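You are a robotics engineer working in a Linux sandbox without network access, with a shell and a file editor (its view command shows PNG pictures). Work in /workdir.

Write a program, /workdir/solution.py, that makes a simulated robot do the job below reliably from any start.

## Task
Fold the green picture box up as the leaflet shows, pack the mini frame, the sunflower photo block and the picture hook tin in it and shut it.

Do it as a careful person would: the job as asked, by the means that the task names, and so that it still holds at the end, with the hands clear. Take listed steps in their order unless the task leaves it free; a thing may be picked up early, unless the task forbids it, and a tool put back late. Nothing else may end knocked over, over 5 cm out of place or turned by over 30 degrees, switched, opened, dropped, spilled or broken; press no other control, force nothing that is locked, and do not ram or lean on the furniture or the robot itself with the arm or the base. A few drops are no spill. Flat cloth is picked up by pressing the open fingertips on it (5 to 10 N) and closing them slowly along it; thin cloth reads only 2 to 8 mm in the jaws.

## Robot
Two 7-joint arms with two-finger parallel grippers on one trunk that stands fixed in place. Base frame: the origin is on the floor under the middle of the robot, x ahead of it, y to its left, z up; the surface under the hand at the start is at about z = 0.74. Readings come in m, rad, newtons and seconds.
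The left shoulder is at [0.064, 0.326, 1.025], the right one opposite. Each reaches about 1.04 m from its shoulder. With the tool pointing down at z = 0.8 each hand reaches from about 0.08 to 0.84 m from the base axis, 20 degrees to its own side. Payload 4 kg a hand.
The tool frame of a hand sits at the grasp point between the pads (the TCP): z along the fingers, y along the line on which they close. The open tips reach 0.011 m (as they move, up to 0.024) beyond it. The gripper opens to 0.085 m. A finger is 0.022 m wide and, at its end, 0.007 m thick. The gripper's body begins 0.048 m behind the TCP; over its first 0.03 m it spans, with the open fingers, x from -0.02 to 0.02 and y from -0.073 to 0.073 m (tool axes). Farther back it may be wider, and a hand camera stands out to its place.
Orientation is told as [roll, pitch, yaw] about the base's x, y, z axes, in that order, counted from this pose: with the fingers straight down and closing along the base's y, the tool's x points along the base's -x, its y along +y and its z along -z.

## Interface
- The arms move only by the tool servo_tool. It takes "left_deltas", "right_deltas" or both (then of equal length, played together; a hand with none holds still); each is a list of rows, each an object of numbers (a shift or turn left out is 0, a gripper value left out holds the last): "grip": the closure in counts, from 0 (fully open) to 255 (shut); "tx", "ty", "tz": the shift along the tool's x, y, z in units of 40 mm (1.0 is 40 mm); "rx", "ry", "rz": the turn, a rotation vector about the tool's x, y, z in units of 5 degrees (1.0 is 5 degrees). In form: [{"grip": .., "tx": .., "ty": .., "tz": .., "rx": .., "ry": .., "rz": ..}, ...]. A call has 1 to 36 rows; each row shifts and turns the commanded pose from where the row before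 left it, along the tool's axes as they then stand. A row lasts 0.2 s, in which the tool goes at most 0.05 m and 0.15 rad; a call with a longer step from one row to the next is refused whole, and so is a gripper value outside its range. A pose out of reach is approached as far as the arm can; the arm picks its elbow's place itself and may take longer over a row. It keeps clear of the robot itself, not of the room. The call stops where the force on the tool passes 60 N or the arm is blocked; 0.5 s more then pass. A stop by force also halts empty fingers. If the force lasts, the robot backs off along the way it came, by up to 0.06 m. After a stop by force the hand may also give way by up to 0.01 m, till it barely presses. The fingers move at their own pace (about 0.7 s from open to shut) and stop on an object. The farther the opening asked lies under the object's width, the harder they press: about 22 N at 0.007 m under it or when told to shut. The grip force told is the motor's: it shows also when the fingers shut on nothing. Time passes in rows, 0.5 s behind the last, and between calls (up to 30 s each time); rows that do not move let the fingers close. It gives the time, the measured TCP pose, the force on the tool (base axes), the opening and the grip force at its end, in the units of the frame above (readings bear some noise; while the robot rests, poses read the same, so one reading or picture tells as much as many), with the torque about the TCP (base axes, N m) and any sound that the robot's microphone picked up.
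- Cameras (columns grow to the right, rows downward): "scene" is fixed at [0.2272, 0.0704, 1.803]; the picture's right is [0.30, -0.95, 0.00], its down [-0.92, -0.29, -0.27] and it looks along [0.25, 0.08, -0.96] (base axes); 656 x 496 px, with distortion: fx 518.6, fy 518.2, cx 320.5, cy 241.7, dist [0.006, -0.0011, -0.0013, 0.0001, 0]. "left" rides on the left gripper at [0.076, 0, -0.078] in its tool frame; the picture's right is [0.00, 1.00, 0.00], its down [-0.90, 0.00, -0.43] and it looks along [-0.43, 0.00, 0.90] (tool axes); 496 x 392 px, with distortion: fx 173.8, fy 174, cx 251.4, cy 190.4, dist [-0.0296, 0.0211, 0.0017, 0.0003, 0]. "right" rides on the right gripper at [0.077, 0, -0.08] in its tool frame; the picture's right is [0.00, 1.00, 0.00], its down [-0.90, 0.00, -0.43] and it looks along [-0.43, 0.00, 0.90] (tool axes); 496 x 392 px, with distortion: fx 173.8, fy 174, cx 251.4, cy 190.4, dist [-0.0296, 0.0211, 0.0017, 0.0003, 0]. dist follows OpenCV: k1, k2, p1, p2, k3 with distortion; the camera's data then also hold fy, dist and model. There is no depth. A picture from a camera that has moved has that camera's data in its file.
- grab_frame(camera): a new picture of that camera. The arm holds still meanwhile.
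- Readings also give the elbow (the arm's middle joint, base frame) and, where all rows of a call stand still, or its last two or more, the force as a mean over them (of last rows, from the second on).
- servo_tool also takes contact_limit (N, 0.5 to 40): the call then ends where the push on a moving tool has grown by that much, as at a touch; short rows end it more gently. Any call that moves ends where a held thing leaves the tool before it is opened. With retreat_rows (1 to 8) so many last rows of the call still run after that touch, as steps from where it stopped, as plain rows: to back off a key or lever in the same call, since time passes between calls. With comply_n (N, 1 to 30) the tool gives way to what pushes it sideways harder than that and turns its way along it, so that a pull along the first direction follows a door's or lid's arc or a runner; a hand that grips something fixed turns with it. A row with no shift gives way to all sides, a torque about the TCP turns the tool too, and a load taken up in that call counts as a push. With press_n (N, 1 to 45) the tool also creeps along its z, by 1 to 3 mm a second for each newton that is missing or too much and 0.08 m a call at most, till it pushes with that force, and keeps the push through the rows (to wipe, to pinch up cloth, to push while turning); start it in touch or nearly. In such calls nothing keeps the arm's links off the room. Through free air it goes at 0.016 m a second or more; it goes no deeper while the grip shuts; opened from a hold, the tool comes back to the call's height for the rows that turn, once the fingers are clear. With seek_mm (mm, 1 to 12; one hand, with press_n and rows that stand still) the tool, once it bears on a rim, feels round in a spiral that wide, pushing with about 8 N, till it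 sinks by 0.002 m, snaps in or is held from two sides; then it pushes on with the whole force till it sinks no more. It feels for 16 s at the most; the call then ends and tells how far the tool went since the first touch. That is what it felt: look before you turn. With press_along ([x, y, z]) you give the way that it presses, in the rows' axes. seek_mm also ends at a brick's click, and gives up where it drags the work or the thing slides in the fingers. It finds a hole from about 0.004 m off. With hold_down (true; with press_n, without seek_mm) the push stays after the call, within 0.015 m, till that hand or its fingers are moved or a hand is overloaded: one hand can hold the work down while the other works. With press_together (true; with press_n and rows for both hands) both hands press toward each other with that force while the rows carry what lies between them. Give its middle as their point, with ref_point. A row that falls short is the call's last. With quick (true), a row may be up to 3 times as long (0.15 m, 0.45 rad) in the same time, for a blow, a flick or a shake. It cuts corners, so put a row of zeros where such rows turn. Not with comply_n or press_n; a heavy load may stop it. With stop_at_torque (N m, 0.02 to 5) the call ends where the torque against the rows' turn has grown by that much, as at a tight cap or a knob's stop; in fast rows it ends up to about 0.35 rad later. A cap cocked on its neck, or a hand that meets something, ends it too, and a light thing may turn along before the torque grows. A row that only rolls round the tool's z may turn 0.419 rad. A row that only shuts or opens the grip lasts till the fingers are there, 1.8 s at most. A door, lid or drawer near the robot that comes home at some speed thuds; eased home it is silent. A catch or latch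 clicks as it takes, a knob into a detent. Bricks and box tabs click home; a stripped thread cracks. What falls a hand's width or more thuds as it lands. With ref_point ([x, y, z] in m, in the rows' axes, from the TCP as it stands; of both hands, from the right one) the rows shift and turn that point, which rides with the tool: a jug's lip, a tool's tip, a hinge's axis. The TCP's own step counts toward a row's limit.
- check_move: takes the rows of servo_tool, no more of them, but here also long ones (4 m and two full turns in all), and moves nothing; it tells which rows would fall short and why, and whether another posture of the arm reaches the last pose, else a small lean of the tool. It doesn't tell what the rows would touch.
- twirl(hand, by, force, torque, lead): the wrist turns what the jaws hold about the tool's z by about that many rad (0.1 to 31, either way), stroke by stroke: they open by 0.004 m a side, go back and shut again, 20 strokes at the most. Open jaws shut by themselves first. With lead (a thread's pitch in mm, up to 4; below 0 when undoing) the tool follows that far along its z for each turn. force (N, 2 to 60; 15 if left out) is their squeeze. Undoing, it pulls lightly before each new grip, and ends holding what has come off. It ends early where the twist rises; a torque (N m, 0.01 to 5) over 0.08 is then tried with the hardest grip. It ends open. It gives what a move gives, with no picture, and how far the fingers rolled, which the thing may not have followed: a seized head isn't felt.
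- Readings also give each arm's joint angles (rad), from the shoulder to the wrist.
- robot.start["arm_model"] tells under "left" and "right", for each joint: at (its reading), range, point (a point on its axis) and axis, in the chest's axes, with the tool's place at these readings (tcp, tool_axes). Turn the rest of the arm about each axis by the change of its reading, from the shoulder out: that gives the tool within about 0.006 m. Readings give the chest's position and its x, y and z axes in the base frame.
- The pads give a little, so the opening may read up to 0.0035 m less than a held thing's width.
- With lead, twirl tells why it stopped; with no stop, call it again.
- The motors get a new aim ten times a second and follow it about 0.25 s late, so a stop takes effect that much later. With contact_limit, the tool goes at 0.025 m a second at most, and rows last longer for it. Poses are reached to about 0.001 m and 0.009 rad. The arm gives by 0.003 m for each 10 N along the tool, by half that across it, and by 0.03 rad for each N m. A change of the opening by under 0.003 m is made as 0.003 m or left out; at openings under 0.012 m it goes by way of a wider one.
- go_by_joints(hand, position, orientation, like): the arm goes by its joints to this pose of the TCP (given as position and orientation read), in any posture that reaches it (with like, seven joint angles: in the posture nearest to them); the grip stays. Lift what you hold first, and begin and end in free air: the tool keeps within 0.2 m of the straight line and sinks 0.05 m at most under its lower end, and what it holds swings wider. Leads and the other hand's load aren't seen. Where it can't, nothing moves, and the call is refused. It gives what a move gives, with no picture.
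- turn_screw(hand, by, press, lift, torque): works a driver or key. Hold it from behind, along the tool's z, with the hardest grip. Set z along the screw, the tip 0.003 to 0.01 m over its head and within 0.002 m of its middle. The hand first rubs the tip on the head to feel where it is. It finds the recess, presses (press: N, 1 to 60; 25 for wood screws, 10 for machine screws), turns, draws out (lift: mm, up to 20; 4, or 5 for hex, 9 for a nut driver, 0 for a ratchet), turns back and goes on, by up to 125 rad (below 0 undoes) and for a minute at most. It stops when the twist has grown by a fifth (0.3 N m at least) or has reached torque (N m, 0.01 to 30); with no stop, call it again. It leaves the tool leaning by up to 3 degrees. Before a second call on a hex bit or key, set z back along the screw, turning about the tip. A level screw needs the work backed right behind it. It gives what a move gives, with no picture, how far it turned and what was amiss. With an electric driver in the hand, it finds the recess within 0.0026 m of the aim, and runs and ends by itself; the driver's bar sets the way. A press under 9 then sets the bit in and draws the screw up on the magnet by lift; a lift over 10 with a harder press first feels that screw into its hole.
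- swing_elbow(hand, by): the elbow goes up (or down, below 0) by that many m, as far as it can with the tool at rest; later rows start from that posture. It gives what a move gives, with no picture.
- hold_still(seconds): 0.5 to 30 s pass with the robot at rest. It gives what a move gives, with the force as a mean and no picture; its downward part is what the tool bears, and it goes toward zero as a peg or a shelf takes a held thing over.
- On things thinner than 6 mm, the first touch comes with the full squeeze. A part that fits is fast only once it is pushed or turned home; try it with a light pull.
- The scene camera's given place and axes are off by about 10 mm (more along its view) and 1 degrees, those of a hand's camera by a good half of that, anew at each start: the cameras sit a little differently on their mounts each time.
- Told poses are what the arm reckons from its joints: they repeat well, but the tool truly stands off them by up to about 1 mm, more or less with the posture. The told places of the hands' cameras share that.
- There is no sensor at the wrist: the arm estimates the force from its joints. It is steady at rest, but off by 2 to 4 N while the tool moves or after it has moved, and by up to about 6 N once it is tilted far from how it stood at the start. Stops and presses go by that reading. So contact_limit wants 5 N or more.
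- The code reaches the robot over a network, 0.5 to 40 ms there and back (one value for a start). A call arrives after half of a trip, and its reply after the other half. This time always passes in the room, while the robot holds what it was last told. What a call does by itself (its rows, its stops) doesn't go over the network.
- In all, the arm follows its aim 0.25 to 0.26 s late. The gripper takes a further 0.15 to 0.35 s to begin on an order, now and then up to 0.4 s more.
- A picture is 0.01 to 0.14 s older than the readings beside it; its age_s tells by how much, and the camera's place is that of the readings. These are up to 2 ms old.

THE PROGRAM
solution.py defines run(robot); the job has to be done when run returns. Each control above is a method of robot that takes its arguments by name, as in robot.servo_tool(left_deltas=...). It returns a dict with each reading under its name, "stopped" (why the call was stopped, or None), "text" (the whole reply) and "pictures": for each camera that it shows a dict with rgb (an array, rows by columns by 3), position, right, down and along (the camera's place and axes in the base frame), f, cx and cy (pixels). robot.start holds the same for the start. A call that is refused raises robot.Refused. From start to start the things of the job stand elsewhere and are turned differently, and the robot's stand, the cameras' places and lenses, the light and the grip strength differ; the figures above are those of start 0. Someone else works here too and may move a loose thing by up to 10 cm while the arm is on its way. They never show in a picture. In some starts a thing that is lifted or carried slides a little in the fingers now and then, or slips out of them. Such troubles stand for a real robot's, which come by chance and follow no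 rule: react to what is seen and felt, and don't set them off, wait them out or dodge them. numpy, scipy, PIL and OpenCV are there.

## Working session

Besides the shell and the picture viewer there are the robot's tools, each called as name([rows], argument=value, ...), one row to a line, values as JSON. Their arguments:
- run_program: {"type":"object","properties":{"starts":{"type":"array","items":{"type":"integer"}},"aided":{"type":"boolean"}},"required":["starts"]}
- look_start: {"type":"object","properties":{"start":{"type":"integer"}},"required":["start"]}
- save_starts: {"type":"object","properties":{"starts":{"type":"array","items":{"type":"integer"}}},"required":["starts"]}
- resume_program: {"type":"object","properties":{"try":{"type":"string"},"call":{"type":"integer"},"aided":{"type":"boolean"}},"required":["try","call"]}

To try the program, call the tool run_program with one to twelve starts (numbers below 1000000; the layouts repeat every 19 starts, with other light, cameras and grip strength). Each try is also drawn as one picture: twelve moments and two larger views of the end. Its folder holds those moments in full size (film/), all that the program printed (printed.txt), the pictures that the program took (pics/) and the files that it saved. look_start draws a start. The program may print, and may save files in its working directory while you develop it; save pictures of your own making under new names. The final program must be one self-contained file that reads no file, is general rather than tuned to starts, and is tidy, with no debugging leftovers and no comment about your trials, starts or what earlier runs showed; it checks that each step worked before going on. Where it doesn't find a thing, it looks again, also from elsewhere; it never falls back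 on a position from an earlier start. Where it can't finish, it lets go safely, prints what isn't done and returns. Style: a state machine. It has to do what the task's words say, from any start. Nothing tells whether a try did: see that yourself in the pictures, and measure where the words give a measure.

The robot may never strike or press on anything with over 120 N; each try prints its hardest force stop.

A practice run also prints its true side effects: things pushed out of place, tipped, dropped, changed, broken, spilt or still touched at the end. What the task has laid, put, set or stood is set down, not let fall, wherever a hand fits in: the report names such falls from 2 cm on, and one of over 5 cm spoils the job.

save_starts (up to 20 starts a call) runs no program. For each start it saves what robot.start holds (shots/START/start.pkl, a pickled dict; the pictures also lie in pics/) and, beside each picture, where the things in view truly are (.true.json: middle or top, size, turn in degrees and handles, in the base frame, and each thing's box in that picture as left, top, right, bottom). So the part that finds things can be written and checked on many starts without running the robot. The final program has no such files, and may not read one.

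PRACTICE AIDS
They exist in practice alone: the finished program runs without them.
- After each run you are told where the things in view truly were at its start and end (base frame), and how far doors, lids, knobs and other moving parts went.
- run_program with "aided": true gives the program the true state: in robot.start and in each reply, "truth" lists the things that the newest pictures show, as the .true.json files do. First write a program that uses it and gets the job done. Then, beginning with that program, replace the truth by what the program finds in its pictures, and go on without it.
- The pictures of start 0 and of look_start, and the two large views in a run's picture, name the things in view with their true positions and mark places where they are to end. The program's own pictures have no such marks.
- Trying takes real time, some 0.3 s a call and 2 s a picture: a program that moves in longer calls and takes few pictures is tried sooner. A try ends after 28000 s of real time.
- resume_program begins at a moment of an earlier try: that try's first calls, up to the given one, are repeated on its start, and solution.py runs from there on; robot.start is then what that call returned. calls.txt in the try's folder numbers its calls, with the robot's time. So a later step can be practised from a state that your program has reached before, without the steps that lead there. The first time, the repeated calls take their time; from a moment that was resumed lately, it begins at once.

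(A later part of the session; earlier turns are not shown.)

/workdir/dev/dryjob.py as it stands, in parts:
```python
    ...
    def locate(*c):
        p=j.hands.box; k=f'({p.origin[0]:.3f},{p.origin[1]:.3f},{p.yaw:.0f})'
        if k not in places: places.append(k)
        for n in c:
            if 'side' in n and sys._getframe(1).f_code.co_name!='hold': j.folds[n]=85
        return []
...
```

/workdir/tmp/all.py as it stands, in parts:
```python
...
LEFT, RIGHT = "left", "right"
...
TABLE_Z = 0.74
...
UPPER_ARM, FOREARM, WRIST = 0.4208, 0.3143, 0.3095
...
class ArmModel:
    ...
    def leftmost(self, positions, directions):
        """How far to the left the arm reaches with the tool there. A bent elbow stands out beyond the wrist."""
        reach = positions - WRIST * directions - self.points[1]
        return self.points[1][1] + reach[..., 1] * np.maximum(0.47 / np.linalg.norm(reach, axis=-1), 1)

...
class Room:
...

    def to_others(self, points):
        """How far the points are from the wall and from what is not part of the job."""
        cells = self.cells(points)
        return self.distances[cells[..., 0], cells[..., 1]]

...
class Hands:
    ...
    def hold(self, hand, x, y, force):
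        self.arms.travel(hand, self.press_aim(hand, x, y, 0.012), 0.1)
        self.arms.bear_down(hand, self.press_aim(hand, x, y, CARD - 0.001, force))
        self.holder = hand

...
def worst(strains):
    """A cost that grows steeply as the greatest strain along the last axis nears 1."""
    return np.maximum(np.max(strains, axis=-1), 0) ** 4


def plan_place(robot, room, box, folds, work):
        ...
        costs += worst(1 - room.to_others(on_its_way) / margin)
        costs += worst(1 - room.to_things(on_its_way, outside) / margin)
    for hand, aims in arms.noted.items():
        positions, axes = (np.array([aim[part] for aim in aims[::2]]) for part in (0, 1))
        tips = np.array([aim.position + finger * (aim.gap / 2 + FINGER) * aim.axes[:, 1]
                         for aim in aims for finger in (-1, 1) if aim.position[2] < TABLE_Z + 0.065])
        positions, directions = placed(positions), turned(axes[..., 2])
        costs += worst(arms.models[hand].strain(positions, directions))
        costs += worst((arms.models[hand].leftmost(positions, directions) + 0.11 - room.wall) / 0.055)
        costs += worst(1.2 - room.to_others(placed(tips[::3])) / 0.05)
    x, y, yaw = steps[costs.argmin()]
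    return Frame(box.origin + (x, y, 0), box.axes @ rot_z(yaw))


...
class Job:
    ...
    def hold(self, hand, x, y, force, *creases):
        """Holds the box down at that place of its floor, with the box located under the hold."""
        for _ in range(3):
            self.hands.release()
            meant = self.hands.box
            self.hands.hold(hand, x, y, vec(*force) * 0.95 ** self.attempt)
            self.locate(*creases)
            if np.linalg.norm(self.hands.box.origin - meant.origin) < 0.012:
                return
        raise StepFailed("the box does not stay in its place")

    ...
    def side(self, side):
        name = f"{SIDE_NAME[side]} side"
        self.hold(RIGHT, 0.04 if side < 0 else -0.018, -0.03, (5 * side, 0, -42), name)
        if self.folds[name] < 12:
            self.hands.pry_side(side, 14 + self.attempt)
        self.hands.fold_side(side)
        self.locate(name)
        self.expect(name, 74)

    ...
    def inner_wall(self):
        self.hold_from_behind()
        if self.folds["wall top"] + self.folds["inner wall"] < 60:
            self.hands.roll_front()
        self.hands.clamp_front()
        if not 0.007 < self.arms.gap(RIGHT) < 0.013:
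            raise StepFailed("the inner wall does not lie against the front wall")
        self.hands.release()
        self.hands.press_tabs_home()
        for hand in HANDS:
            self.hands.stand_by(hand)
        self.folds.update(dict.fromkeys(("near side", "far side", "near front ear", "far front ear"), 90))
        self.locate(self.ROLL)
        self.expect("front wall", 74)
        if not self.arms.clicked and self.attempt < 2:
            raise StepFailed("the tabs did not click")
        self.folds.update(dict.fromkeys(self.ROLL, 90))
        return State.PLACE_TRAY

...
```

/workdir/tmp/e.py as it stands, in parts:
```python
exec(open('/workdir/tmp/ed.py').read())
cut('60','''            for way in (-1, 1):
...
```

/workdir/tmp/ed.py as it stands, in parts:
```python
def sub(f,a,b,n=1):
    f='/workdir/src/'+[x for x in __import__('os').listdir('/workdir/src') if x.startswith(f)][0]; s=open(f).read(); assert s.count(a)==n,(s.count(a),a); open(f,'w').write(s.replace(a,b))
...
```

```bash
cd /workdir && cat dev/dryjob.py tmp/d3.py tmp/q7.py; ls; ls runs 2>/dev/null | tail -20
```

```text
# plays the whole Job on the fake robot; vision replaced by the expected outcome
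exec(open('dev/lib.py').read()); sys.path.insert(0,'dev'); from fake import Fake
lid_is_shut=lambda *a:True
REST={'pry_side':('%s side',20),'fold_side':('%s side',85),'squeeze_wing':('%s wing',92)}
def dry(d):
    S,b,V,P=calibrated(d); T={}
    for f in glob.glob(f"shots/{int(d.split('start')[1])%19}/pics/*.true.json"): T.update({t['name']:t for t in json.load(open(f))['things']})
    th={n:Frame((*T[n]['centre'][:2],.74),rot_z(T[n]['yaw'])) for n in THINGS}
    f=Fake(pickle.load(open(f"shots/{int(d.split('start')[1])%19}/start.pkl",'rb'))); f.lines=False; j=Job(f); places=[]
    def survey():
        for h in (RIGHT,LEFT): j.park(h)
        j.hands.box=b; j.room=Room(V[:9],b,th); f.wall=j.room.wall
        above = TABLE.child((min(b.origin[0] - 0.03, 0.53), b.origin[1], 0), np.eye(3))
        for hand, y, z, lean, az in ((LEFT, 0, 0.18, -15, 90), (LEFT, 0.08, 0.1, 0, 0), (LEFT, 0.18, 0.2, 0, -90),(RIGHT, -0.14, 0.2, 5, -90), (RIGHT, -0.1, 0.1, 15, 0), (RIGHT, -0.12, 0.18, 15, 90)):
            j.arms.travel(hand, above.aim((0, y, z), rot_x(lean) @ down(az), OPEN), 0.1)
        return State.NEAR_SIDE
    def locate(*c):
        p=j.hands.box; k=f'({p.origin[0]:.3f},{p.origin[1]:.3f},{p.yaw:.0f})'
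        if k not in places: places.append(k)
        for n in c:
            if 'side' in n and sys._getframe(1).f_code.co_name!='hold': j.folds[n]=85
        return []
    j.survey=survey; j.locate=locate; j.expect=lambda *a:0; j.expect_held=lambda:0; j.holds_thing=lambda:0; j.sight.look=lambda *a:[]; j.find_things=lambda v,n,k:list(n); j.arms.clicked=True
    pi=j.put_in
    def put_in(): j.room.things[j.grasp.name]=j.hands.box; return pi()
    j.put_in=put_in; g=j.arms.gap; j.arms.gap=lambda h: max(g(h),.009) if h==RIGHT else g(h)
    j.run(); bad={}
    for r in f.rec:
        m=r['margin'].min(); k=f"{r['where']}.{r['hand'][0]}."; B=r['balls']; w=f.wall-(B[:,1]+B[:,3]).max()
        for c,kk,v in ((m<.1,f"j{r['margin'].argmin()+1}",m),(r['reach']>.728,'far',.735-r['reach']),(r['arms']<-.004,'arms',r['arms']),(w<.025,'wall',w),(r['err']>.004,'err',-r['err'])):
            if c: bad[k+kk]=min(bad.get(k+kk,9),v)
    print(d[5:],f'{j.room.edge:.2f} {f.wall:.2f}',*places,f'{f.t:.0f}s',' '.join(f'{k}={v:.3f}' for k,v in bad.items()),flush=True)
    return f
if __name__=='__main__':
    for d in sorted(sum((glob.glob(f'runs/{a}*') for a in sys.argv[1:]),[])): dry(d)
import sys
exec(open('dev/dryjob.py').read().split("if __name__")[0])
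def calibrated(d):
    V,b,th=pickle.load(open(f"tmp/sv/{d.split('start')[1]}.pkl",'rb')); return None,b,V,None
_pp=plan_place; NOTE=[]
def plan_place(robot,room,box,folds,work):
    t=time.process_time(); p=_pp(robot,room,box,folds,work); t=time.process_time()-t
    out=[n for n,q in room.things.items() if oblong_distance(box,(SIDE_X,WALL_Y),q.origin)>0]; a=o=1
    g=vec(-SIDE_X,.06,0) if work is tray_work else vec(0,-EAR_Y,0)
    for s in np.linspace(0,1,15):
        A=box.axes@rot_z(s*(p.yaw-box.yaw)); B=Frame(box.to_base(g)*(1-s)+s*p.to_base(g)-A@g,A); fr=panel_frames(B,folds)
        c=np.vstack([fr[n].to_base(RIMS[n][0]) for n in PANELS]); c=c[c[:,2]<.77]; a=min(a,room.to_things(c,out).min()); o=min(o,room.to_others(c).min())
    NOTE.append(f'{min(a,o,.099)*1000:.0f}{"t" if a<o else "o"}'); NOTE.append(t); return p
for n in sorted((int(os.path.basename(f)[:-4]) for f in glob.glob('tmp/sv/*.pkl') if len(os.path.basename(f))>6),key=lambda n:(n%19,n))[int(sys.argv[1])::2]:
    NOTE.clear(); dry(f'runs/start{n}'); print(' clear',*NOTE[::2],f'cpu {max(NOTE[1::2]):.1f}',flush=True)
exec(open('dev/lib.py').read())
for d in sorted(glob.glob('runs/069*')+glob.glob('runs/061*')):
    S=pickle.load(open(d+'/states.pkl','rb')); r=[s[2]['room']['wall'] for s in S if s[2]['room']]
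    k=int(d.split('start')[1])%19
    st=pickle.load(open(f'shots/{k}/start.pkl','rb')); M=ArmModel(st['arm_model']['left'],np.array(st['chest position']))
    print(d,k,'wall',round(r[0],3),round(r[-1],3),'shoulder',M.points[1].round(3))
    for n,rep,_,a,w in pickle.load(open(d+'/log.pkl','rb')):
        if w.startswith('shut_lid') and 'left_deltas' in a:
            q=np.array(rep['left_joint angles']); turn,shift=np.eye(3),np.zeros(3); pts=[]
            for p,step in zip(M.points,Rotation.from_rotvec(M.joint_axes*(q-M.zero)[:,None]).as_matrix()):
                pts.append(turn@p+shift); shift=shift+turn@(p-step@p); turn=turn@step
            if max(p[1] for p in pts)>r[0]-.11: print('  ',n,'leant' in rep['text'],*[np.round(p*1000).astype(int) for p in pts[3:]])
__pycache__
dev
fin.sh
last.sh
mk.sh
pics
runs
shots
solution.py
src
start0
tmp
064_start2002
064_start2003
064_start2004
064_start2007
064_start2008
064_start2009
064_start2010
064_start2012
065_start31
066_start31
067_start33
068_start33
069_start38
069_start41
069_start42
069_start43
069_start45
069_start46
069_start48
069_start50
```

```bash
cd /workdir && cat dev/fake.py; cat dev/lib.py; cat mk.sh fin.sh; ls tmp/sv; export OMP_NUM_THREADS=1 OPENBLAS_NUM_THREADS=1; python3 tmp/q7.py
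```

```text
"""Kinematic stand-in for the robot: min-norm IK, reports limit margins and clearances."""
import sys, numpy as np
from scipy.spatial.transform import Rotation
TD = np.diag([-1.0, 1.0, -1.0])
def rod(a, t):
    K = np.array([[0,-a[2],a[1]],[a[2],0,-a[0]],[-a[1],a[0],0]]); return np.eye(3)+np.sin(t)*K+(1-np.cos(t))*K@K
class Kin:
    def __init__(s, m, chest):
        s.zero = np.array(m['at']); s.low, s.high = np.array(m['range']).T; s.P = np.array(m['point'])+chest
        A = np.array(m['axis']); s.A = A/np.linalg.norm(A,axis=1,keepdims=True); s.tcp = np.array(m['tcp'])+chest; s.T = np.array(m['tool_axes']).T
        s.K = np.array([[[0,-a[2],a[1]],[a[2],0,-a[0]],[-a[1],a[0],0]] for a in s.A]); s.K2 = s.K@s.K
    def fk(s, q):
        t = q-s.zero; S = np.eye(3)+np.sin(t)[:,None,None]*s.K+(1-np.cos(t))[:,None,None]*s.K2
        R = np.eye(3); d = np.zeros(3); P = np.zeros((7,3)); A = np.zeros((7,3))
        for i in range(7):
            P[i] = R@s.P[i]+d; A[i] = R@s.A[i]; R = R@S[i]; d = P[i]-R@s.P[i]
        p = R@s.tcp+d; r = p-P
        J = np.vstack([A[:,1]*r[:,2]-A[:,2]*r[:,1], A[:,2]*r[:,0]-A[:,0]*r[:,2], A[:,0]*r[:,1]-A[:,1]*r[:,0], A.T])
        return p, R@s.T, J, P
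    def ik(s, q, p, R, n=3):
        for _ in range(n):
            t, A, J, _ = s.fk(q); E = R@A.T; e = np.r_[p-t, (E[2,1]-E[1,2])/2, (E[0,2]-E[2,0])/2, (E[1,0]-E[0,1])/2]
            dq = J.T@np.linalg.solve(J@J.T+1e-4*np.eye(6), e); q = np.clip(q+dq/max(1,np.abs(dq).max()/.3), s.low, s.high)
        return q
    def balls(s, q):
        p, R, _, P = s.fk(q); o = []
        for a, b, r in ((P[1],P[3],.055),(P[3],P[5],.048),(P[5],p-R[:,2]*.1,.045)): o += [np.r_[a+t*(b-a), r] for t in np.linspace(0,1,7)]
        for l, r in (((0,.05,-.06),.025),((0,-.05,-.06),.025),((0,0,-.06),.025),((.077,0,-.09),.03)): o.append(np.r_[p+R@np.array(l), r])
        return np.array(o)
class Fake:
    class Refused(Exception): pass
    def __init__(s, start, reading=None):
        s.start = dict(start); s.start.update(reading or {}); s.t = 0; s.calls = 0
        s.k = {h: Kin(start['arm_model'][h], np.array(start['chest position'])) for h in ('left','right')}
        s.q = {h: np.array(s.start[h+'_joint angles']) for h in s.k}; s.g = {h: s.start[h+'_finger_gap'] for h in s.k}
        s.c = {h: (np.array(s.start[h+'_position']), Rotation.from_euler('xyz', s.start[h+'_orientation']).as_matrix()@TD) for h in s.k}
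        s.rec = []; s.wall = .70; s.lines = True
    def where(s):
        f = sys._getframe(1); o = []
        while f:
            if type(f.f_locals.get('self')).__name__ in ('Job','Hands') and f.f_code.co_name not in ('run','<genexpr>'): o.append(f.f_code.co_name+str(f.f_locals.get('side',''))+(f':{f.f_lineno}' if s.lines else ''))
            f = f.f_back
        return '<'.join(o[:2])
    def note(s, h, w):
        k = s.k[h]; q = s.q[h]; p, R, _, P = k.fk(q)
        err = np.linalg.norm(p-s.c[h][0])+.2*np.linalg.norm(R-s.c[h][1])
        a, b = (s.k[x].balls(s.q[x]) for x in s.k); d = (np.linalg.norm(a[:,None,:3]-b[None,:,:3],axis=2)-a[:,None,3]-b[None,:,3]).min()
        B = a if h == 'left' else b
        s.rec.append(dict(where=w, hand=h, q=q.copy(), err=err, margin=np.minimum(q-k.low, k.high-q), reach=np.linalg.norm(s.c[h][0]-.3095*s.c[h][1][:,2]-P[1]), arms=d, balls=B, p=p, R=R, g=s.g[h]))
    def reply(s):
        s.calls += 1; r = dict(s.start); r.update(stopped=None, text='', t=s.t)
        for h in s.k:
            r[h+'_position'] = s.c[h][0].tolist(); r[h+'_orientation'] = Rotation.from_matrix(s.c[h][1]@TD.T).as_euler('xyz').tolist()
            r[h+'_joint angles'] = s.q[h].tolist(); r[h+'_finger_gap'] = max(s.g[h], .003); r[h+'_force'] = [0,0,1e-3]
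        return r
    def servo_tool(s, **a):
        w = s.where(); hs = [h for h in s.k if h+'_deltas' in a]; n = len(a[hs[0]+'_deltas']); s.t += .2*n+.6
        for i in range(n):
            for h in hs:
                r = a[h+'_deltas'][i]; p, R = s.c[h]; sh = np.array([r['tx'],r['ty'],r['tz']])*.04; tu = np.radians(5)*np.array([r['rx'],r['ry'],r['rz']])
                if np.linalg.norm(sh) > .05 or np.linalg.norm(tu) > .15: raise s.Refused('long row '+w)
                s.c[h] = p+R@sh, R@Rotation.from_rotvec(tu).as_matrix(); s.g[h] = .085*(1-r['grip']/255)
                s.q[h] = s.k[h].ik(s.k[h].ik(s.q[h], p+R@sh/2, R@Rotation.from_rotvec(tu/2).as_matrix(), 1), *s.c[h], 2); s.note(h, w)
        return s.reply()
    def go_by_joints(s, hand, position, orientation, like):
        s.c[hand] = np.array(position), Rotation.from_euler('xyz', orientation).as_matrix()@TD; s.t += 5
        s.q[hand] = s.k[hand].ik(np.array(like), *s.c[hand], 10); s.note(hand, s.where()); return s.reply()
    def swing_elbow(s, hand, by):
        k = s.k[hand]; q = s.q[hand]
        for _ in range(100):
            _, _, J, P = k.fk(q); n = np.linalg.svd(J)[2][-1]*.03
            c = max((k.ik(q+d, *s.c[hand], 2) for d in (n, -n)), key=lambda x: k.fk(x)[3][3,2])
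            if k.fk(c)[3][3,2] <= P[3,2]: break
            q = c
        s.q[hand] = q; s.note(hand, s.where()); return s.reply()
    def hold_still(s, seconds): s.t += seconds; return s.reply()
    def grab_frame(s, camera): return s.reply()
    def report(s, limit=.12):
        seen = {}
        for r in s.rec: seen.setdefault((r['where'], r['hand']), []).append(r)
        out = []
        for (w, h), rs in seen.items():
            m = np.min([r['margin'] for r in rs], 0); e = max(r['err'] for r in rs); d = min(r['arms'] for r in rs); re_ = [r['reach'] for r in rs]
            o = ''
            if e > .006: o += f' err{e:.3f}'
            o += ''.join(f' j{i+1}:{m[i]:.2f}' for i in range(7) if m[i] < limit)
            if max(re_) > .72 or min(re_) < .27: o += f' reach{min(re_):.3f}-{max(re_):.3f}'
            if d < .03: o += f' arms{d:.3f}'
            q = np.array([r['q'] for r in rs]); y = max((r['balls'][:,1]+r['balls'][:,3]).max() for r in rs); z = min((r['balls'][:21,2]-r['balls'][:21,3]).min() for r in rs)
            if y > s.wall-.04: o += f' wall{s.wall-y:.3f}'
            if z < .77: o += f' low{z:.3f}'
            if np.abs(q[:,0]).max() > 1.6 or np.abs(q[:,2]).max() > 1.5: o += f' drift{np.round(q[-1],1).tolist()}'
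            if o: out.append(f'{w} {h[0]}{o}')
        return out
import glob,pickle,sys,time,json
exec(compile(''.join(open(f).read() for f in sorted(glob.glob('/workdir/src/[0-8]*.py'))),'/workdir/tmp/all.py','exec'))
open('/workdir/tmp/all.py','w').write(''.join(open(f).read() for f in sorted(glob.glob('/workdir/src/[0-8]*.py'))))
np.set_printoptions(precision=2,suppress=True,linewidth=200)
POSES=pickle.load(open('/workdir/tmp/poses.pkl','rb'))
def overlay(v,box,folds,k=2,clear=False):
    im=cv2.resize(v.picture['rgb'],None,fx=k,fy=k,interpolation=cv2.INTER_CUBIC); fr=panel_frames(box,folds)
    for n in PANELS:
        r=visible_rim(v,fr,n)
        for p,c in zip(v.project(fr[n].to_base(r.points)),r.clear):
            if np.abs(p).max()<2000 and (c or not clear): cv2.circle(im,tuple(int(x) for x in np.round((p+.5)*k-.5)),1,(255,0,0) if c else (255,255,0),-1)
    return im
def save(ims,cols,f='/workdir/tmp/a.png'):
    h=max(i.shape[0] for i in ims); w=max(i.shape[1] for i in ims); W=np.zeros((h*((len(ims)+cols-1)//cols),w*cols,3),np.uint8)
    for j,i in enumerate(ims): W[j//cols*h:j//cols*h+i.shape[0],j%cols*w:j%cols*w+i.shape[1]]=np.nan_to_num(i if i.ndim==3 else i[...,None]).clip(0,255)
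    cv2.imwrite(f,W[...,::-1])
import os
def calibrated(d,n=9):
    P=pickle.load(open(d+'/pics.pkl','rb')); S=Sight(None); f='/workdir/tmp/cal_'+os.path.basename(d)+'.pkl'
    if not os.path.exists(f):
        V=[S.view(p[1],p[3]) for p in P[:n]]
        b,sc=S.search(V[:3],TABLE.child((0.55,0.15,0),np.eye(3)),{},0.28,60); b,_=S.fit(V,b,{},(16,8,4,2),True)
        pickle.dump((S.mounts,b.origin,b.axes),open(f,'wb'))
    S.mounts,o,a=pickle.load(open(f,'rb'))
    S.balance([S.view(p[1],p[3]) for p in P[:n]],Frame(o,a))
    return S,Frame(o,a),[S.view(p[1],p[3]) for p in P],P
#!/bin/bash
cd /workdir; cat src/[0-8]*.py src/90_dev.py "$@" > solution.py; python3 -m py_compile solution.py; date
#!/bin/bash
cd /workdir; cat src/[0-8]*.py > solution.py; python3 -m py_compile solution.py; wc -l solution.py; date
101.pkl
102.pkl
103.pkl
104.pkl
105.pkl
106.pkl
107.pkl
108.pkl
109.pkl
110.pkl
111.pkl
112.pkl
113.pkl
114.pkl
115.pkl
116.pkl
117.pkl
118.pkl
119.pkl
120.pkl
121.pkl
122.pkl
123.pkl
124.pkl
125.pkl
126.pkl
127.pkl
128.pkl
129.pkl
13.pkl
15.pkl
17.pkl
19.pkl
2.pkl
20.pkl
21.pkl
24.pkl
25.pkl
26.pkl
27.pkl
28.pkl
29.pkl
3.pkl
30.pkl
31.pkl
33.pkl
35.pkl
37.pkl
4.pkl
5.pkl
9.pkl
runs/061_start108 13 wall 0.896 0.619 shoulder [0.06 0.34 1.02]
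runs/069_start38 0 wall 0.692 0.692 shoulder [0.06 0.33 1.02]
   387 False [ 313  564 1267] [ 415  581 1085] [465 593 993] [484 471 880]
runs/069_start41 3 wall 0.596 0.596 shoulder [0.06 0.34 1.02]
runs/069_start42 4 wall 0.744 0.744 shoulder [0.06 0.34 1.02]
runs/069_start43 5 wall 0.704 0.653 shoulder [0.06 0.34 1.02]
   398 True [ 355  525 1253] [ 479  575 1092] [ 540  604 1011] [551 488 890]
runs/069_start45 7 wall 0.704 0.704 shoulder [0.06 0.33 1.02]
runs/069_start46 8 wall 0.688 0.688 shoulder [0.06 0.34 1.02]
runs/069_start48 10 wall 0.592 0.592 shoulder [0.06 0.34 1.02]
   390 False [ 380  491 1245] [ 504  498 1077] [566 505 991] [545 382 880]
   393 False [ 392  508 1211] [ 501  475 1037] [556 461 947] [532 310 878]
runs/069_start50 12 wall 0.692 0.692 shoulder [0.06 0.34 1.02]
```

```bash
cd /workdir && cat tmp/ed.py && python3 - <<'E'
exec(open('/workdir/tmp/ed.py').read())
sub('60','''        """Holds the box down at that place of its floor, with the box located under the hold."""''','''        """Holds the box down at that place of its floor and locates it; after a failed try, those creases too."""''')
sub('60','''            self.locate(*creases)
            if np.linalg''','''            self.locate(*creases if self.attempt else ())
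            if np.linalg''')
sub('60','''        self.hold(RIGHT, 0.04 if side < 0 else -0.018, -0.03, (5 * side, 0, -42), name)
        if self.folds[name] < 12:''','''        before = self.folds[name]
        self.hold(RIGHT, 0.04 if side < 0 else -0.018, -0.03, (5 * side, 0, -42), name)
        if min(before, self.folds[name]) < 30:''')
sub('60','''        if self.folds["wall top"] + self.folds["inner wall"] < 60:''','''        if not self.attempt or self.folds["wall top"] + self.folds["inner wall"] < 60:''')
s=open('dev/dryjob.py').read()
s=s.replace("w=f.wall-(B[:,1]+B[:,3]).max()\n","w=f.wall-(B[:,1]+B[:,3]).max(); sl=(np.hypot(np.maximum(f.wall-.065-B[:,1],0),np.maximum(np.abs(B[:,2]-.94)-.02,0))-B[:,3]).min()\n")
s=s.replace("(w<.025,'wall',w),","(w<.025,'wall',w),(sl<.02,'SILL',sl),")
s=s.replace("j.arms.clicked=True","j.arms.clicked=True; j.lies_in_box=lambda n:True")
s=s.replace("lid_is_shut=lambda *a:True","lid_is_shut=lambda *a:True")
open('dev/dryjob.py','w').write(s)
E
export OMP_NUM_THREADS=1 OPENBLAS_NUM_THREADS=1; (timeout 560 python3 tmp/d3.py 0 > tmp/d0.txt 2>&1 &  timeout 560 python3 tmp/d3.py 1 > tmp/d1.txt 2>&1; wait); cat tmp/d0.txt tmp/d1.txt | grep -v "^The box" | cut -c1-420
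```

```text
def sub(f,a,b,n=1):
    f='/workdir/src/'+[x for x in __import__('os').listdir('/workdir/src') if x.startswith(f)][0]; s=open(f).read(); assert s.count(a)==n,(s.count(a),a); open(f,'w').write(s.replace(a,b))
def cut(f,a,z,b):
    f='/workdir/src/'+[x for x in __import__('os').listdir('/workdir/src') if x.startswith(f)][0]; s=open(f).read(); assert s.count(a)==1,(s.count(a),a); i=s.index(a); j=s.index(z,i+1); open(f,'w').write(s[:i]+b+s[j:])
start114 0.35 0.69 (0.553,0.217,-10) (0.529,0.202,2) (0.529,0.172,8) 628s roll_front<inner_wall.r.arms=-0.008 shut_lid<shut.l.SILL=-0.000
 clear 30t 66o 99o cpu 2.8
start116 0.30 0.64 (0.461,0.180,14) (0.497,0.180,5) (0.509,0.150,-4) (0.509,0.120,-4) 638s roll_front<inner_wall.r.arms=-0.007 shut_lid<shut.l.SILL=0.001
 clear 27t 71o 99o cpu 4.4
start118 0.35 0.74 (0.597,0.292,-8) (0.501,0.292,-20) (0.501,0.262,-5) (0.501,0.232,-14) 641s pry_side1<side1.l.arms=-0.005 roll_front<inner_wall.r.arms=-0.010 shut_lid<shut.l.SILL=-0.001
 clear 26t 56o 99o cpu 3.5
start101 0.40 0.59 (0.626,0.141,10) (0.578,0.156,-11) (0.518,0.096,-2) (0.530,0.066,-2) 637s roll_front<inner_wall.r.arms=-0.008 bend_wing-1<wing-1.l.j6=0.086 shut_lid<shut.l.SILL=0.001
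 clear 20t 40o 99o cpu 5.2
start102 0.35 0.70 (0.502,0.270,13) (0.490,0.240,1) (0.502,0.210,-5) (0.502,0.180,-11) 641s roll_front<inner_wall.r.arms=-0.007 press_tabs_home<inner_wall.l.j4=0.076 shut_lid<shut.l.SILL=-0.001
 clear 28o 64o 99o cpu 4.6
start103 0.35 0.69 (0.521,0.239,22) (0.497,0.269,-8) (0.497,0.194,-8) (0.497,0.179,-14) 640s roll_front<inner_wall.r.arms=-0.008 press_tabs_home<inner_wall.l.j4=0.099 shut_lid<shut.l.SILL=-0.002
 clear 7t 24o 99o cpu 3.9
start104 0.25 0.70 (0.441,0.237,-19) (0.441,0.162,-7) (0.477,0.132,2) 632s pry_side-1<side-1.l.j4=0.069 catch_edge<pry_side-1.l.j4=0.063 roll_front<inner_wall.r.arms=-0.007 press_tabs_home<inner_wall.l.j4=0.019
 clear 14o 36o 68o cpu 2.8
start105 0.30 0.60 (0.545,0.140,11) (0.533,0.140,5) (0.497,0.095,-7) (0.497,0.080,-10) 638s roll_front<inner_wall.r.arms=-0.006 shut_lid<shut.l.SILL=-0.002
 clear 54o 60o 99o cpu 4.9
start106 0.40 0.64 (0.577,0.145,-1) (0.565,0.145,-7) (0.529,0.145,-1) (0.529,0.115,-1) 637s roll_front<inner_wall.r.arms=-0.007 shut_lid<shut.l.SILL=0.004
 clear 43t 84o 99o cpu 4.5
start107 0.40 0.70 (0.599,0.226,26) (0.539,0.256,-13) (0.527,0.211,2) (0.539,0.181,8) 644s roll_front<inner_wall.r.arms=-0.009 shut_lid<shut.l.SILL=-0.002
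 clear 9t 40o 99o cpu 4.4
start108 0.40 0.64 (0.561,0.139,21) (0.537,0.154,-0) (0.537,0.109,-0) 631s roll_front<inner_wall.r.arms=-0.007 shut_lid<shut.l.SILL=0.005
 clear 32t 96o 99o cpu 4.7
start109 0.25 0.64 (0.455,0.093,-18) (0.431,0.078,-15) 623s roll_front<inner_wall.r.arms=-0.007
 clear 23o 28o 99o cpu 2.5
start110 0.35 0.64 (0.531,0.164,32) (0.507,0.224,-1) (0.495,0.149,-10) (0.507,0.134,-16) 643s roll_front<inner_wall.r.arms=-0.007 shut_lid<shut.l.SILL=0.001
 clear 11t 32o 99o cpu 2.8
start111 0.35 0.69 (0.565,0.128,14) (0.541,0.143,2) 634s roll_front<inner_wall.r.arms=-0.007 bend_wing-1<wing-1.l.j6=0.098
 clear 23t 78o 99o cpu 4.7
start113 0.35 0.64 (0.528,0.162,6) (0.516,0.162,3) (0.516,0.147,-3) (0.516,0.117,-6) 640s roll_front<inner_wall.r.arms=-0.007 shut_lid<shut.l.SILL=0.000
 clear 24t 84o 99o cpu 3.4
start115 0.35 0.65 (0.508,0.148,-6) (0.508,0.133,-9) 617s roll_front<inner_wall.r.arms=-0.007 shut_lid<shut.l.SILL=-0.001
 clear 26t 85o 99o cpu 3.5
start117 0.40 0.60 (0.533,0.105,3) (0.521,0.105,-3) (0.533,0.075,-3) 625s roll_front<inner_wall.r.arms=-0.006 shut_lid<shut.l.SILL=-0.002
 clear 33t 92o 99o cpu 4.6
start119 0.45 0.69 (0.647,0.175,17) (0.587,0.190,-13) (0.563,0.190,8) (0.587,0.175,8) 641s roll_front<inner_wall.r.arms=-0.008 bend_wing-1<wing-1.l.j6=0.082 shut_lid<shut.l.SILL=-0.003
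 clear 10t 90o 99o cpu 4.9
start120 0.40 0.59 (0.626,0.140,10) (0.578,0.155,-11) (0.518,0.095,-2) (0.530,0.065,-2) 640s roll_front<inner_wall.r.arms=-0.008 bend_wing-1<wing-1.l.j6=0.083 shut_lid<shut.l.SILL=0.002
 clear 19t 40o 99o cpu 4.9
start121 0.35 0.70 (0.504,0.269,13) (0.492,0.254,-2) (0.504,0.209,-5) (0.504,0.179,-11) 640s roll_front<inner_wall.r.arms=-0.008 press_tabs_home<inner_wall.l.j4=0.075 shut_lid<shut.l.SILL=-0.000
 clear 28o 48o 99o cpu 4.4
start122 0.35 0.69 (0.521,0.241,22) (0.497,0.271,-8) (0.497,0.211,-8) (0.497,0.181,-14) 641s roll_front<inner_wall.r.arms=-0.008 press_tabs_home<inner_wall.l.j4=0.096 shut_lid<shut.l.SILL=-0.000
 clear 8t 28o 99o cpu 4.4
start123 0.25 0.69 (0.442,0.236,-19) (0.430,0.161,-7) (0.478,0.131,2) 633s pry_side-1<side-1.l.j4=0.072 catch_edge<pry_side-1.l.j4=0.066 fold_ear-1<ears-1.l.j4=0.082 roll_front<inner_wall.r.arms=-0.007 press_tabs_home<inner_wall.l.j4=0.000 press_tabs_home<inner_wall.l.err=-0.005
 clear 14o 36o 68o cpu 2.9
start124 0.30 0.59 (0.544,0.139,11) (0.532,0.139,5) (0.484,0.079,-10) 631s roll_front<inner_wall.r.arms=-0.006 shut_lid<shut.l.SILL=-0.004
 clear 52o 60o 99o cpu 5.3
start125 0.40 0.65 (0.576,0.146,-1) (0.564,0.146,-4) (0.528,0.161,-1) (0.528,0.131,-1) 636s roll_front<inner_wall.r.arms=-0.007 shut_lid<shut.l.SILL=-0.003
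 clear 44o 92o 99o cpu 4.5
start126 0.40 0.69 (0.599,0.225,26) (0.539,0.255,-13) (0.527,0.210,-1) (0.527,0.165,-1) 644s roll_front<inner_wall.r.arms=-0.009 shut_lid<shut.l.SILL=0.002
 clear 8t 44o 99o cpu 4.2
start127 0.40 0.64 (0.561,0.140,20) (0.537,0.155,-1) (0.525,0.140,-1) (0.537,0.110,-1) 640s roll_front<inner_wall.r.arms=-0.007 shut_lid<shut.l.SILL=0.004
 clear 31t 96o 99o cpu 4.0
start128 0.25 0.64 (0.455,0.093,-18) (0.431,0.093,-15) 622s roll_front<inner_wall.r.arms=-0.008 press_tabs_home<inner_wall.l.j4=0.091
 clear 21o 62o 99o cpu 2.1
start129 0.35 0.65 (0.530,0.164,32) (0.506,0.224,-1) (0.506,0.149,-4) (0.506,0.134,-13) 647s roll_front<inner_wall.r.arms=-0.007 shut_lid<shut.l.SILL=-0.000
 clear 11t 28o 99o cpu 3.2
start112 0.35 0.64 (0.594,0.112,-11) (0.570,0.112,-11) (0.510,0.142,-5) (0.510,0.127,-11) 640s roll_front<inner_wall.r.arms=-0.007 shut_lid<shut.l.SILL=-0.000
 clear 14t 90t 99o cpu 3.0
```

```bash
cd /workdir && python3 - <<'E'
exec(open('/workdir/tmp/ed.py').read())
sub('55','''        costs += worst((arms.models[hand].leftmost(positions, directions) + 0.11 - room.wall) / 0.055)
''','''        wall = room.wall_at((positions - WRIST * directions)[..., 2])
        costs += worst((arms.models[hand].leftmost(positions, directions) + 0.11 - wall) / 0.055)
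''')
sub('35','''    def to_others(self, points):''','''    def wall_at(self, heights):
        """Where the wall begins for a wrist at these heights: low down, a window sill may stand out from it."""
        return self.wall - 0.04 * (heights < TABLE_Z + 0.31)

    def to_others(self, points):''')
s=open('dev/dryjob.py').read()
s=s.replace("(sl<.02,","(sl<.05,")
open('dev/dryjob.py','w').write(s)
E
export OMP_NUM_THREADS=1 OPENBLAS_NUM_THREADS=1; (timeout 560 python3 tmp/d3.py 0 > tmp/d0.txt 2>&1 &  timeout 560 python3 tmp/d3.py 1 > tmp/d1.txt 2>&1; wait); cat tmp/d0.txt tmp/d1.txt | grep -v "^The box" | sed 's/roll_front<inner_wall.r.arms=-0.0..//' | cut -c1-420
```

```text
start114 0.35 0.69 (0.553,0.217,-10) (0.529,0.202,2) (0.529,0.142,-16) 628s  shut_lid<shut.l.SILL=0.037
 clear 30t 66o 99o cpu 3.0
start116 0.30 0.64 (0.461,0.180,14) (0.497,0.180,5) (0.509,0.150,-4) (0.509,0.105,-19) 638s  take_wing-1<wing-1.l.SILL=0.048 shut_lid<shut.l.SILL=0.033
 clear 27t 71o 99o cpu 4.5
start118 0.35 0.74 (0.597,0.292,-8) (0.501,0.292,-20) (0.501,0.262,-5) (0.513,0.202,-20) 642s pry_side1<side1.l.arms=-0.005  take_wing-1<wing-1.l.SILL=0.034 shut_lid<shut.l.SILL=0.036
 clear 26t 56o 99o cpu 3.1
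start101 0.40 0.59 (0.626,0.141,10) (0.578,0.156,-11) (0.518,0.096,-2) (0.542,0.036,-11) 638s  bend_wing-1<wing-1.l.j6=0.086 shut_lid<shut.l.SILL=0.034
 clear 20t 40o 99o cpu 3.8
start102 0.35 0.70 (0.502,0.270,13) (0.490,0.240,1) (0.502,0.210,-5) (0.502,0.150,-17) 642s  press_tabs_home<inner_wall.l.j4=0.076 take_wing-1<wing-1.l.SILL=0.039 shut_lid<shut.l.SILL=0.034
 clear 28o 64o 99o cpu 3.8
start103 0.35 0.69 (0.521,0.239,22) (0.497,0.269,-8) (0.497,0.194,-8) (0.509,0.149,-20) 640s  press_tabs_home<inner_wall.l.j4=0.099 take_wing-1<wing-1.l.SILL=0.041 shut_lid<shut.l.SILL=0.036
 clear 7t 24o 88o cpu 3.5
start104 0.25 0.70 (0.441,0.237,-19) (0.441,0.162,-7) (0.477,0.132,2) 632s pry_side-1<side-1.l.j4=0.069 catch_edge<pry_side-1.l.j4=0.063  press_tabs_home<inner_wall.l.j4=0.019 shut_lid<shut.l.SILL=0.039
 clear 14o 36o 68o cpu 2.5
start105 0.30 0.60 (0.545,0.140,11) (0.533,0.140,5) (0.497,0.095,-7) (0.497,0.050,-19) 639s  take_wing-1<wing-1.l.SILL=0.050 shut_lid<shut.l.SILL=0.038
 clear 54o 60o 99o cpu 4.6
start106 0.40 0.64 (0.577,0.145,-1) (0.565,0.145,-7) (0.529,0.145,-1) (0.541,0.085,-7) 638s  shut_lid<shut.l.SILL=0.032
 clear 43t 84o 99o cpu 3.5
start107 0.40 0.70 (0.599,0.226,26) (0.539,0.256,-13) (0.527,0.211,2) (0.539,0.136,5) 645s  shut_lid<shut.l.SILL=0.035
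 clear 9t 40o 99o cpu 3.5
start108 0.40 0.64 (0.561,0.139,21) (0.537,0.154,-0) (0.549,0.079,-9) 632s  take_wing-1<wing-1.l.SILL=0.046 shut_lid<shut.l.SILL=0.036
 clear 32t 96o 99o cpu 3.7
start109 0.25 0.64 (0.455,0.093,-18) (0.431,0.078,-15) 623s  shut_lid<shut.l.SILL=0.046
 clear 23o 28o 99o cpu 2.4
start110 0.35 0.64 (0.531,0.164,32) (0.507,0.224,-1) (0.495,0.149,-10) (0.507,0.104,-19) 644s  take_wing-1<wing-1.l.SILL=0.041 shut_lid<shut.l.SILL=0.032
 clear 11t 32o 99o cpu 3.0
start111 0.35 0.69 (0.565,0.128,14) (0.541,0.143,2) (0.541,0.128,2) 642s  bend_wing-1<wing-1.l.j6=0.098 shut_lid<shut.l.SILL=0.034
 clear 23t 78o 99o cpu 4.2
start113 0.35 0.64 (0.528,0.162,6) (0.516,0.162,3) (0.516,0.147,-3) (0.516,0.102,-21) 641s  take_wing-1<wing-1.l.SILL=0.048 shut_lid<shut.l.SILL=0.035
 clear 24t 84o 99o cpu 4.4
start115 0.35 0.65 (0.508,0.148,-6) (0.508,0.103,-15) 618s  shut_lid<shut.l.SILL=0.033
 clear 26t 85o 99o cpu 4.0
start117 0.40 0.60 (0.533,0.105,3) (0.521,0.105,-3) (0.533,0.030,-3) 626s  take_wing-1<wing-1.l.SILL=0.046 shut_lid<shut.l.SILL=0.037
 clear 33t 92o 99o cpu 3.5
start119 0.45 0.69 (0.647,0.175,17) (0.587,0.190,-13) (0.563,0.190,8) (0.599,0.145,17) 642s  bend_wing-1<wing-1.l.j6=0.082 shut_lid<shut.l.SILL=0.036
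 clear 10t 90o 99o cpu 3.6
start120 0.40 0.59 (0.626,0.140,10) (0.578,0.155,-11) (0.518,0.095,-2) (0.542,0.035,-11) 640s  bend_wing-1<wing-1.l.j6=0.083 shut_lid<shut.l.SILL=0.034
 clear 19t 40o 99o cpu 4.1
start121 0.35 0.70 (0.504,0.269,13) (0.492,0.254,-2) (0.504,0.209,-5) (0.504,0.149,-17) 641s  press_tabs_home<inner_wall.l.j4=0.075 take_wing-1<wing-1.l.SILL=0.039 shut_lid<shut.l.SILL=0.035
 clear 28o 48o 99o cpu 4.0
start122 0.35 0.69 (0.521,0.241,22) (0.497,0.271,-8) (0.497,0.211,-8) (0.509,0.151,-20) 641s  press_tabs_home<inner_wall.l.j4=0.096 take_wing-1<wing-1.l.SILL=0.029 catch_edge<take_wing-1.l.SILL=0.048 shut_lid<shut.l.SILL=0.038
 clear 8t 28o 88o cpu 3.7
start123 0.25 0.69 (0.442,0.236,-19) (0.430,0.161,-7) (0.478,0.131,2) 633s pry_side-1<side-1.l.j4=0.072 catch_edge<pry_side-1.l.j4=0.066 fold_ear-1<ears-1.l.j4=0.082  press_tabs_home<inner_wall.l.j4=0.000 press_tabs_home<inner_wall.l.err=-0.005 shut_lid<shut.l.SILL=0.032
 clear 14o 36o 68o cpu 2.3
start124 0.30 0.59 (0.544,0.139,11) (0.532,0.139,5) (0.484,0.079,-10) (0.484,0.049,-19) 639s  shut_lid<shut.l.SILL=0.035
 clear 52o 60o 99o cpu 4.1
start125 0.40 0.65 (0.576,0.146,-1) (0.564,0.146,-4) (0.528,0.161,-1) (0.552,0.101,-16) 637s  shut_lid<shut.l.SILL=0.036
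 clear 44o 92o 99o cpu 3.8
start126 0.40 0.69 (0.599,0.225,26) (0.539,0.255,-13) (0.527,0.210,-1) (0.551,0.135,-10) 645s  take_wing-1<wing-1.l.SILL=0.041 shut_lid<shut.l.SILL=0.034
 clear 8t 44o 99o cpu 3.1
start127 0.40 0.64 (0.561,0.140,20) (0.537,0.155,-1) (0.525,0.140,-1) (0.537,0.080,-7) 640s  shut_lid<shut.l.SILL=0.033
 clear 31t 96o 99o cpu 4.3
start128 0.25 0.64 (0.455,0.093,-18) (0.431,0.093,-15) 622s  press_tabs_home<inner_wall.l.j4=0.091 shut_lid<shut.l.SILL=0.035
 clear 21o 62o 99o cpu 2.2
start129 0.35 0.65 (0.530,0.164,32) (0.506,0.224,-1) (0.506,0.149,-4) (0.506,0.104,-19) 647s  shut_lid<shut.l.SILL=0.037
 clear 11t 28o 99o cpu 2.8
start112 0.35 0.64 (0.594,0.112,-11) (0.570,0.112,-11) (0.510,0.142,-5) (0.510,0.097,-17) 641s  shut_lid<shut.l.SILL=0.036
 clear 14t 90t 99o cpu 3.2
```

```bash
cd /workdir && cat runs/069_start50/printed.txt | head -40; grep -n "reach" runs/069_start50/trace.txt | cut -c1-300 | head; cat src/90_dev.py | head -100; cat tmp/x2.py tmp/x3.py
```

```text
mini 0.018 1 -> [-0.044 -0.063  0.034] 2.0 44
Could not lay them in the box: the mini frame is not in the jaws
Could not pick them up: the right hand does not reach
Could not pick them up: the right hand does not reach
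Could not pick them up: the right hand does not reach
Could not pick them up: the right hand does not reach
Could not pick them up: the right hand does not reach
Not done: find the things to pack; pick them up; lay them in the box; make room for shutting the box; shut the lid.
Not packed: mini frame, sunflower photo block, picture hook tin.
[([-0.044, -0.063, 0.034], 44), ([-0.047, -0.308, 0.008], 0), ([-0.079, -0.213, 0.008], 0)]
final Ns=90 Fs=90 NF=90 FF=90 NB=89 FB=91 fw=90 wt=93 iw=86 bw=32 lid=39 Nw=90 Fw=93 fl=55
74:   >> left hand out of reach, approached as far as the arm can: row 1 [-0.208, 0.648, -0.133, 1.513, 0.093, 0.986, 0.272] 
169:   >> left hand out of reach, approached as far as the arm can: row 1 [-0.25, 0.323, -0.504, 1.873, 0.115, 1.152, -0.344] 
190:   >> left hand out of reach, approached as far as the arm can: row 1 [0.023, 0.696, -0.122, 1.194, 0.112, 1.089, -0.188] 
241:   >> right hand out of reach, approached as far as the arm can: row 3 (row 3: joint 4, 6 at its end (1 is at the shoulder); short by 0.035 m and 0.017 rad)  [0.984, 1.4, -1.487, 0.026, 1.799, 2.028, 0.745]
242:!! the right hand does not reach
258:   >> right hand out of reach, approached as far as the arm can: row 3 (row 3: joint 4, 6 at its end (1 is at the shoulder); short by 0.013 m and 0.017 rad)  [0.986, 1.363, -1.031, 0.026, 1.367, 2.037, 0.733]
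259:!! the right hand does not reach
275:   >> right hand out of reach, approached as far as the arm can: row 3 (row 3: joint 4, 6 at its end (1 is at the shoulder); short by 0.013 m and 0.017 rad)  [0.986, 1.361, -1.134, 0.028, 1.464, 2.035, 0.735]
276:!! the right hand does not reach
292:   >> right hand out of reach, approached as far as the arm can: row 3 (row 3: joint 4, 6 at its end (1 is at the shoulder); short by 0.035 m and 0.0 rad)  [1.011, 1.363, 1.475, 0.03, -1.136, 2.053, 0.794]

# ======================= development harness
import pickle, time, sys, traceback
np.set_printoptions(precision=4, suppress=True, linewidth=200)
TN = {'near side':'left side','far side':'right side','near front ear':'left front ear','far front ear':'right front ear','near back ear':'left back ear','far back ear':'right back ear','front wall':'front wall','wall top':'wall top','inner wall':'inner wall','back wall':'back wall','lid':'lid','near wing':'left lid wing','far wing':'right lid wing','flap':'lid flap'}
SH = {'left side':'Ns','right side':'Fs','left front ear':'NF','right front ear':'FF','left back ear':'NB','right back ear':'FB','front wall':'fw','wall top':'wt','inner wall':'iw','back wall':'bw','lid':'lid','left lid wing':'Nw','right lid wing':'Fw','lid flap':'fl'}
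TRUTH = {}; NOW = {}; LOG = []; PICS = []; LINES = []; LOCS = []; JOB = []; NCALL = [0]; CHEAT = [False]; STATES = []
def say(o): LINES.append(o)
def note(rep):
    NOW.clear()
    for t in rep.get('truth', []) or []:
        n = t['name'].replace('green picture box', 'box').replace('box ', ''); TRUTH[n] = NOW[n] = t
def truebox():
    b = TRUTH['box']; c = np.array(b['centre']); ys = []
    for n, a in (('left side',180),('right side',0),('front wall',-90),('back wall',90)):
        if n in NOW:
            d = np.array(NOW[n]['pivot'])-c; ys.append((np.degrees(np.arctan2(d[1], d[0]))-a-b['yaw']+180) % 360-180)
    return Frame((c[0], c[1], 0.74), rot_z(b['yaw']+np.clip(np.mean(ys+[0]),-.5,.5)))
LAST = {}
def changed(k, v, tol=0.9):
    if np.abs(np.array(LAST.get(k, 0))-v).max() > tol: LAST[k] = v; return True
def tstate():
    o = ''
    if 'box' in NOW and changed('box', np.r_[np.array(NOW['box']['centre'])*1000, NOW['box']['yaw'], NOW['box']['tilt']]): b = NOW['box']; o += f"box={b['centre'][0]:.3f},{b['centre'][1]:.3f},{b['centre'][2]:.3f},{b['yaw']:.0f},{b['tilt']} "
    return o + ' '.join(f"{k}={NOW[n]['now']:.0f}" for n, k in SH.items() if n in NOW and changed(k, NOW[n]['now']))
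_call = Arms.call; _locate = Job.locate
def where():
    f = sys._getframe(2); names = []
    while f:
        if type(f.f_locals.get('self')).__name__ in ('Job', 'Hands') or f.f_code.co_name == 'experiment': names.append(f'{f.f_code.co_name}:{f.f_lineno}')
        f = f.f_back
    return names[0] if names else ''
def call(self, tool, **a):
    NCALL[0] += 1; rep = _call(self, tool, **a); note(rep)
    o = f"{NCALL[0]} {rep['t']:.0f}s {where()} " + tstate()
    for h in HANDS:
        if h+'_deltas' in a or a.get('hand') == h:
            B = truebox() if 'box' in TRUTH else (JOB[0].hands.box or TABLE)
            p = B.to_local(self.spot(h))*1000; F = B.axes.T @ self.push(h)
            o += f" |{h[0]} {p[0]:.1f},{p[1]:.1f},{p[2]:.1f} F{F[0]:.0f},{F[1]:.0f},{F[2]:.0f} g{self.gap(h)*1000:.1f}"
    say(o)
    for l in rep['text'].split('\n'):
        if not l.startswith(('t:', 'left_', 'right_', 'chest', 'left joints', 'right joints', 'truth', 'stops so far')): say(f"   >> {l[:230]} {rep['left_joint angles'] if 'left hand' in l else ''} {rep['right_joint angles'] if 'right hand' in l else ''}")
    LOG.append((NCALL[0], {k: v for k, v in rep.items() if k != 'pictures'}, dict(self.commanded), a, where()))
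    return rep
def picture(self, cam):
    rep = self.robot.grab_frame(camera=cam); note(rep); NCALL[0] += 1; t = tstate()
    if t: say(f"{NCALL[0]} pic {cam} {t}")
    PICS.append((NCALL[0], cam, where(), rep['pictures'][cam], dict(NOW), {k: v for k, v in self.reading.items() if k not in ('pictures','text','truth')}))
    return rep['pictures'][cam]
def fr(b): return b and (b.origin, b.axes)
def locate(self, *creases):
    before = fr(self.hands.box), dict(self.folds); n = len(PICS)
    views = _locate(self, *creases); b = self.hands.box
    names = list(dict.fromkeys(sum((c if isinstance(c, tuple) else (c,) for c in creases), ())))
    o = f"{NCALL[0]} LOC {b.origin[0]:.4f},{b.origin[1]:.4f},{b.yaw:.1f}"; tb = None; tf = {}
    if 'box' in TRUTH:
        tb = truebox(); e = tb.to_local(b.origin)*1000; o += f" err {e[0]:.1f},{e[1]:.1f},{b.yaw-tb.yaw:.1f}"; tf = {k: TRUTH[v]['now'] for k, v in TN.items() if v in TRUTH}
    say(o + ''.join(f" {SH[TN[k]]}={self.folds[k]:.0f}" + (f"/{tf[k]:.0f}" if k in tf else '') for k in names))
    LOCS.append(dict(call=NCALL[0], pics=(n, len(PICS)), before=before, creases=creases, after=(fr(b), dict(self.folds)), true=(fr(tb), tf)))
    if CHEAT[0] and tb:
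        self.folds.update({k: tf[k] for k in names if k in tf})
        if np.linalg.norm(e) > 3 or abs(b.yaw-tb.yaw) > 1: self.hands.box = tb
    return views
Arms.call = call; Arms.picture = picture; Job.locate = locate
def snapshot(j):
    return dict(box=fr(j.hands.box), folds=dict(j.folds), holder=j.hands.holder, packed=set(j.packed), mounts=dict(j.sight.mounts), balances={k: v.copy() for k, v in j.sight.balances.items()}, clicked=j.arms.clicked,
                aims={h: tuple(a) for h, a in j.arms.aims.items()}, commanded=dict(j.arms.commanded), room=j.room and dict(j.room.__dict__, things={k: fr(v) for k, v in j.room.things.items()}))
def wrap_state(st):
    inner = getattr(Job, st.name.lower())
    def outer(job):
        if st in STOP: return State.DONE
        if SKIP and st is not SKIP[0]: return SKIP[0]
        SKIP.clear(); say(f'== {st.name} try {job.attempt} after call {NCALL[0]}'); STATES.append((st.name, NCALL[0], snapshot(job)))
        try: return inner(job)
        except Exception as e: say(f'!! {e}'); raise
    setattr(Job, st.name.lower(), outer)
STOP = []; SKIP = []
for _s in list(State)[:-1]: wrap_state(_s)
def restore(j, s):
    j.hands.box = Frame(*s['box']); j.folds = s['folds']; j.hands.holder = s['holder']; j.packed = s['packed']; j.sight.mounts = s['mounts']; j.sight.balances = s['balances']; j.arms.clicked = s['clicked']
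    j.arms.aims = {h: Aim(*a) for h, a in s['aims'].items()}; j.arms.commanded = s['commanded']
    j.room = Room.__new__(Room); j.room.__dict__.update(s['room']); j.room.things = {k: Frame(*v) for k, v in s['room']['things'].items()}
def experiment(j): j.run()
RESUME = None
def run(robot):
    note(robot.start); j = Job(robot); JOB.append(j)
    if RESUME:
        import base64, zlib
        name, NCALL[0], s = pickle.loads(zlib.decompress(base64.b64decode(RESUME))); restore(j, s); SKIP.append(State[name])
    try: experiment(j)
    except Exception: print(traceback.format_exc()[-900:])
    finally:
        for n, v in (('log', LOG), ('pics', PICS), ('locs', LOCS), ('states', STATES)): pickle.dump(v, open(n+'.pkl', 'wb'))
        open('trace.txt', 'w').write('\n'.join(LINES)+'\n')
        print('final', ' '.join(f"{k}={TRUTH[n]['now']:.0f}" for n, k in SH.items() if n in TRUTH))

_put=Job.put_in
def put_in(j):
    A=j.arms; g=j.grasp; n=g.name; M=A.models[RIGHT]; box=j.hands.box
    if n in j.fallen: print('  holds',[round(float(x)) for x in g[3:]],round(g.cost,1))
    if not DROPS[n]:
        r=_put(j); t=TRUTH[n]; print('  laid',box.to_local(t['centre']).round(3),t['tilt']); return r
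    off,moving=DROPS[n].pop(0)
    b=berth_aim(M,box,g,0.068); y0=THINGS[n].berth[1]; tw=RNG.uniform(-50,50)*moving
    def at(y,gap=None): return b._replace(position=b.position+box.axes[:,1]*(y-y0),gap=gap or b.gap,axes=rot_z(tw)@b.axes)
    A.travel(RIGHT,at(-.1+off-(.12 if moving else .02)),0.1); w=g.width+.01
    if moving: A.go(RIGHT,at(-.1+off-.05),at(-.1+off+.06,w))
    else: A.go(RIGHT,at(-.1+off)); A.go(RIGHT,*[at(-.1+off,w)]*3)
    A.wait(.5); j.sight.look('scene',RIGHT); t=TRUTH[n]; print(n[:4],off,moving,'->',box.to_local(t['centre']).round(3),t['yaw'],t['tilt'])
    if t['tilt']>100: DROPS[n].clear()
    for k in [k for k in VIS[0]]: VIS[0][k]=min(VIS[0][k],1)
    j.expect_held()
Job.put_in=put_in
VIS=[]; _C=Counter
def Counter(): VIS.append(_C()); return VIS[-1]
RNG=np.random.default_rng(2)
DROPS={}
def experiment(j):
    global RNG
    RNG=np.random.default_rng(int(abs(j.robot.start['pictures']['scene']['position'][0])*1e4))
    for n in THINGS: DROPS[n]=[(round(RNG.uniform(-.035,.045),3),int(RNG.random()<.7))]
    j.run()
    print([ (j.hands.box.to_local(TRUTH[n]['centre']).round(3).tolist(),TRUTH[n]['tilt']) for n in THINGS if n not in j.packed])
```

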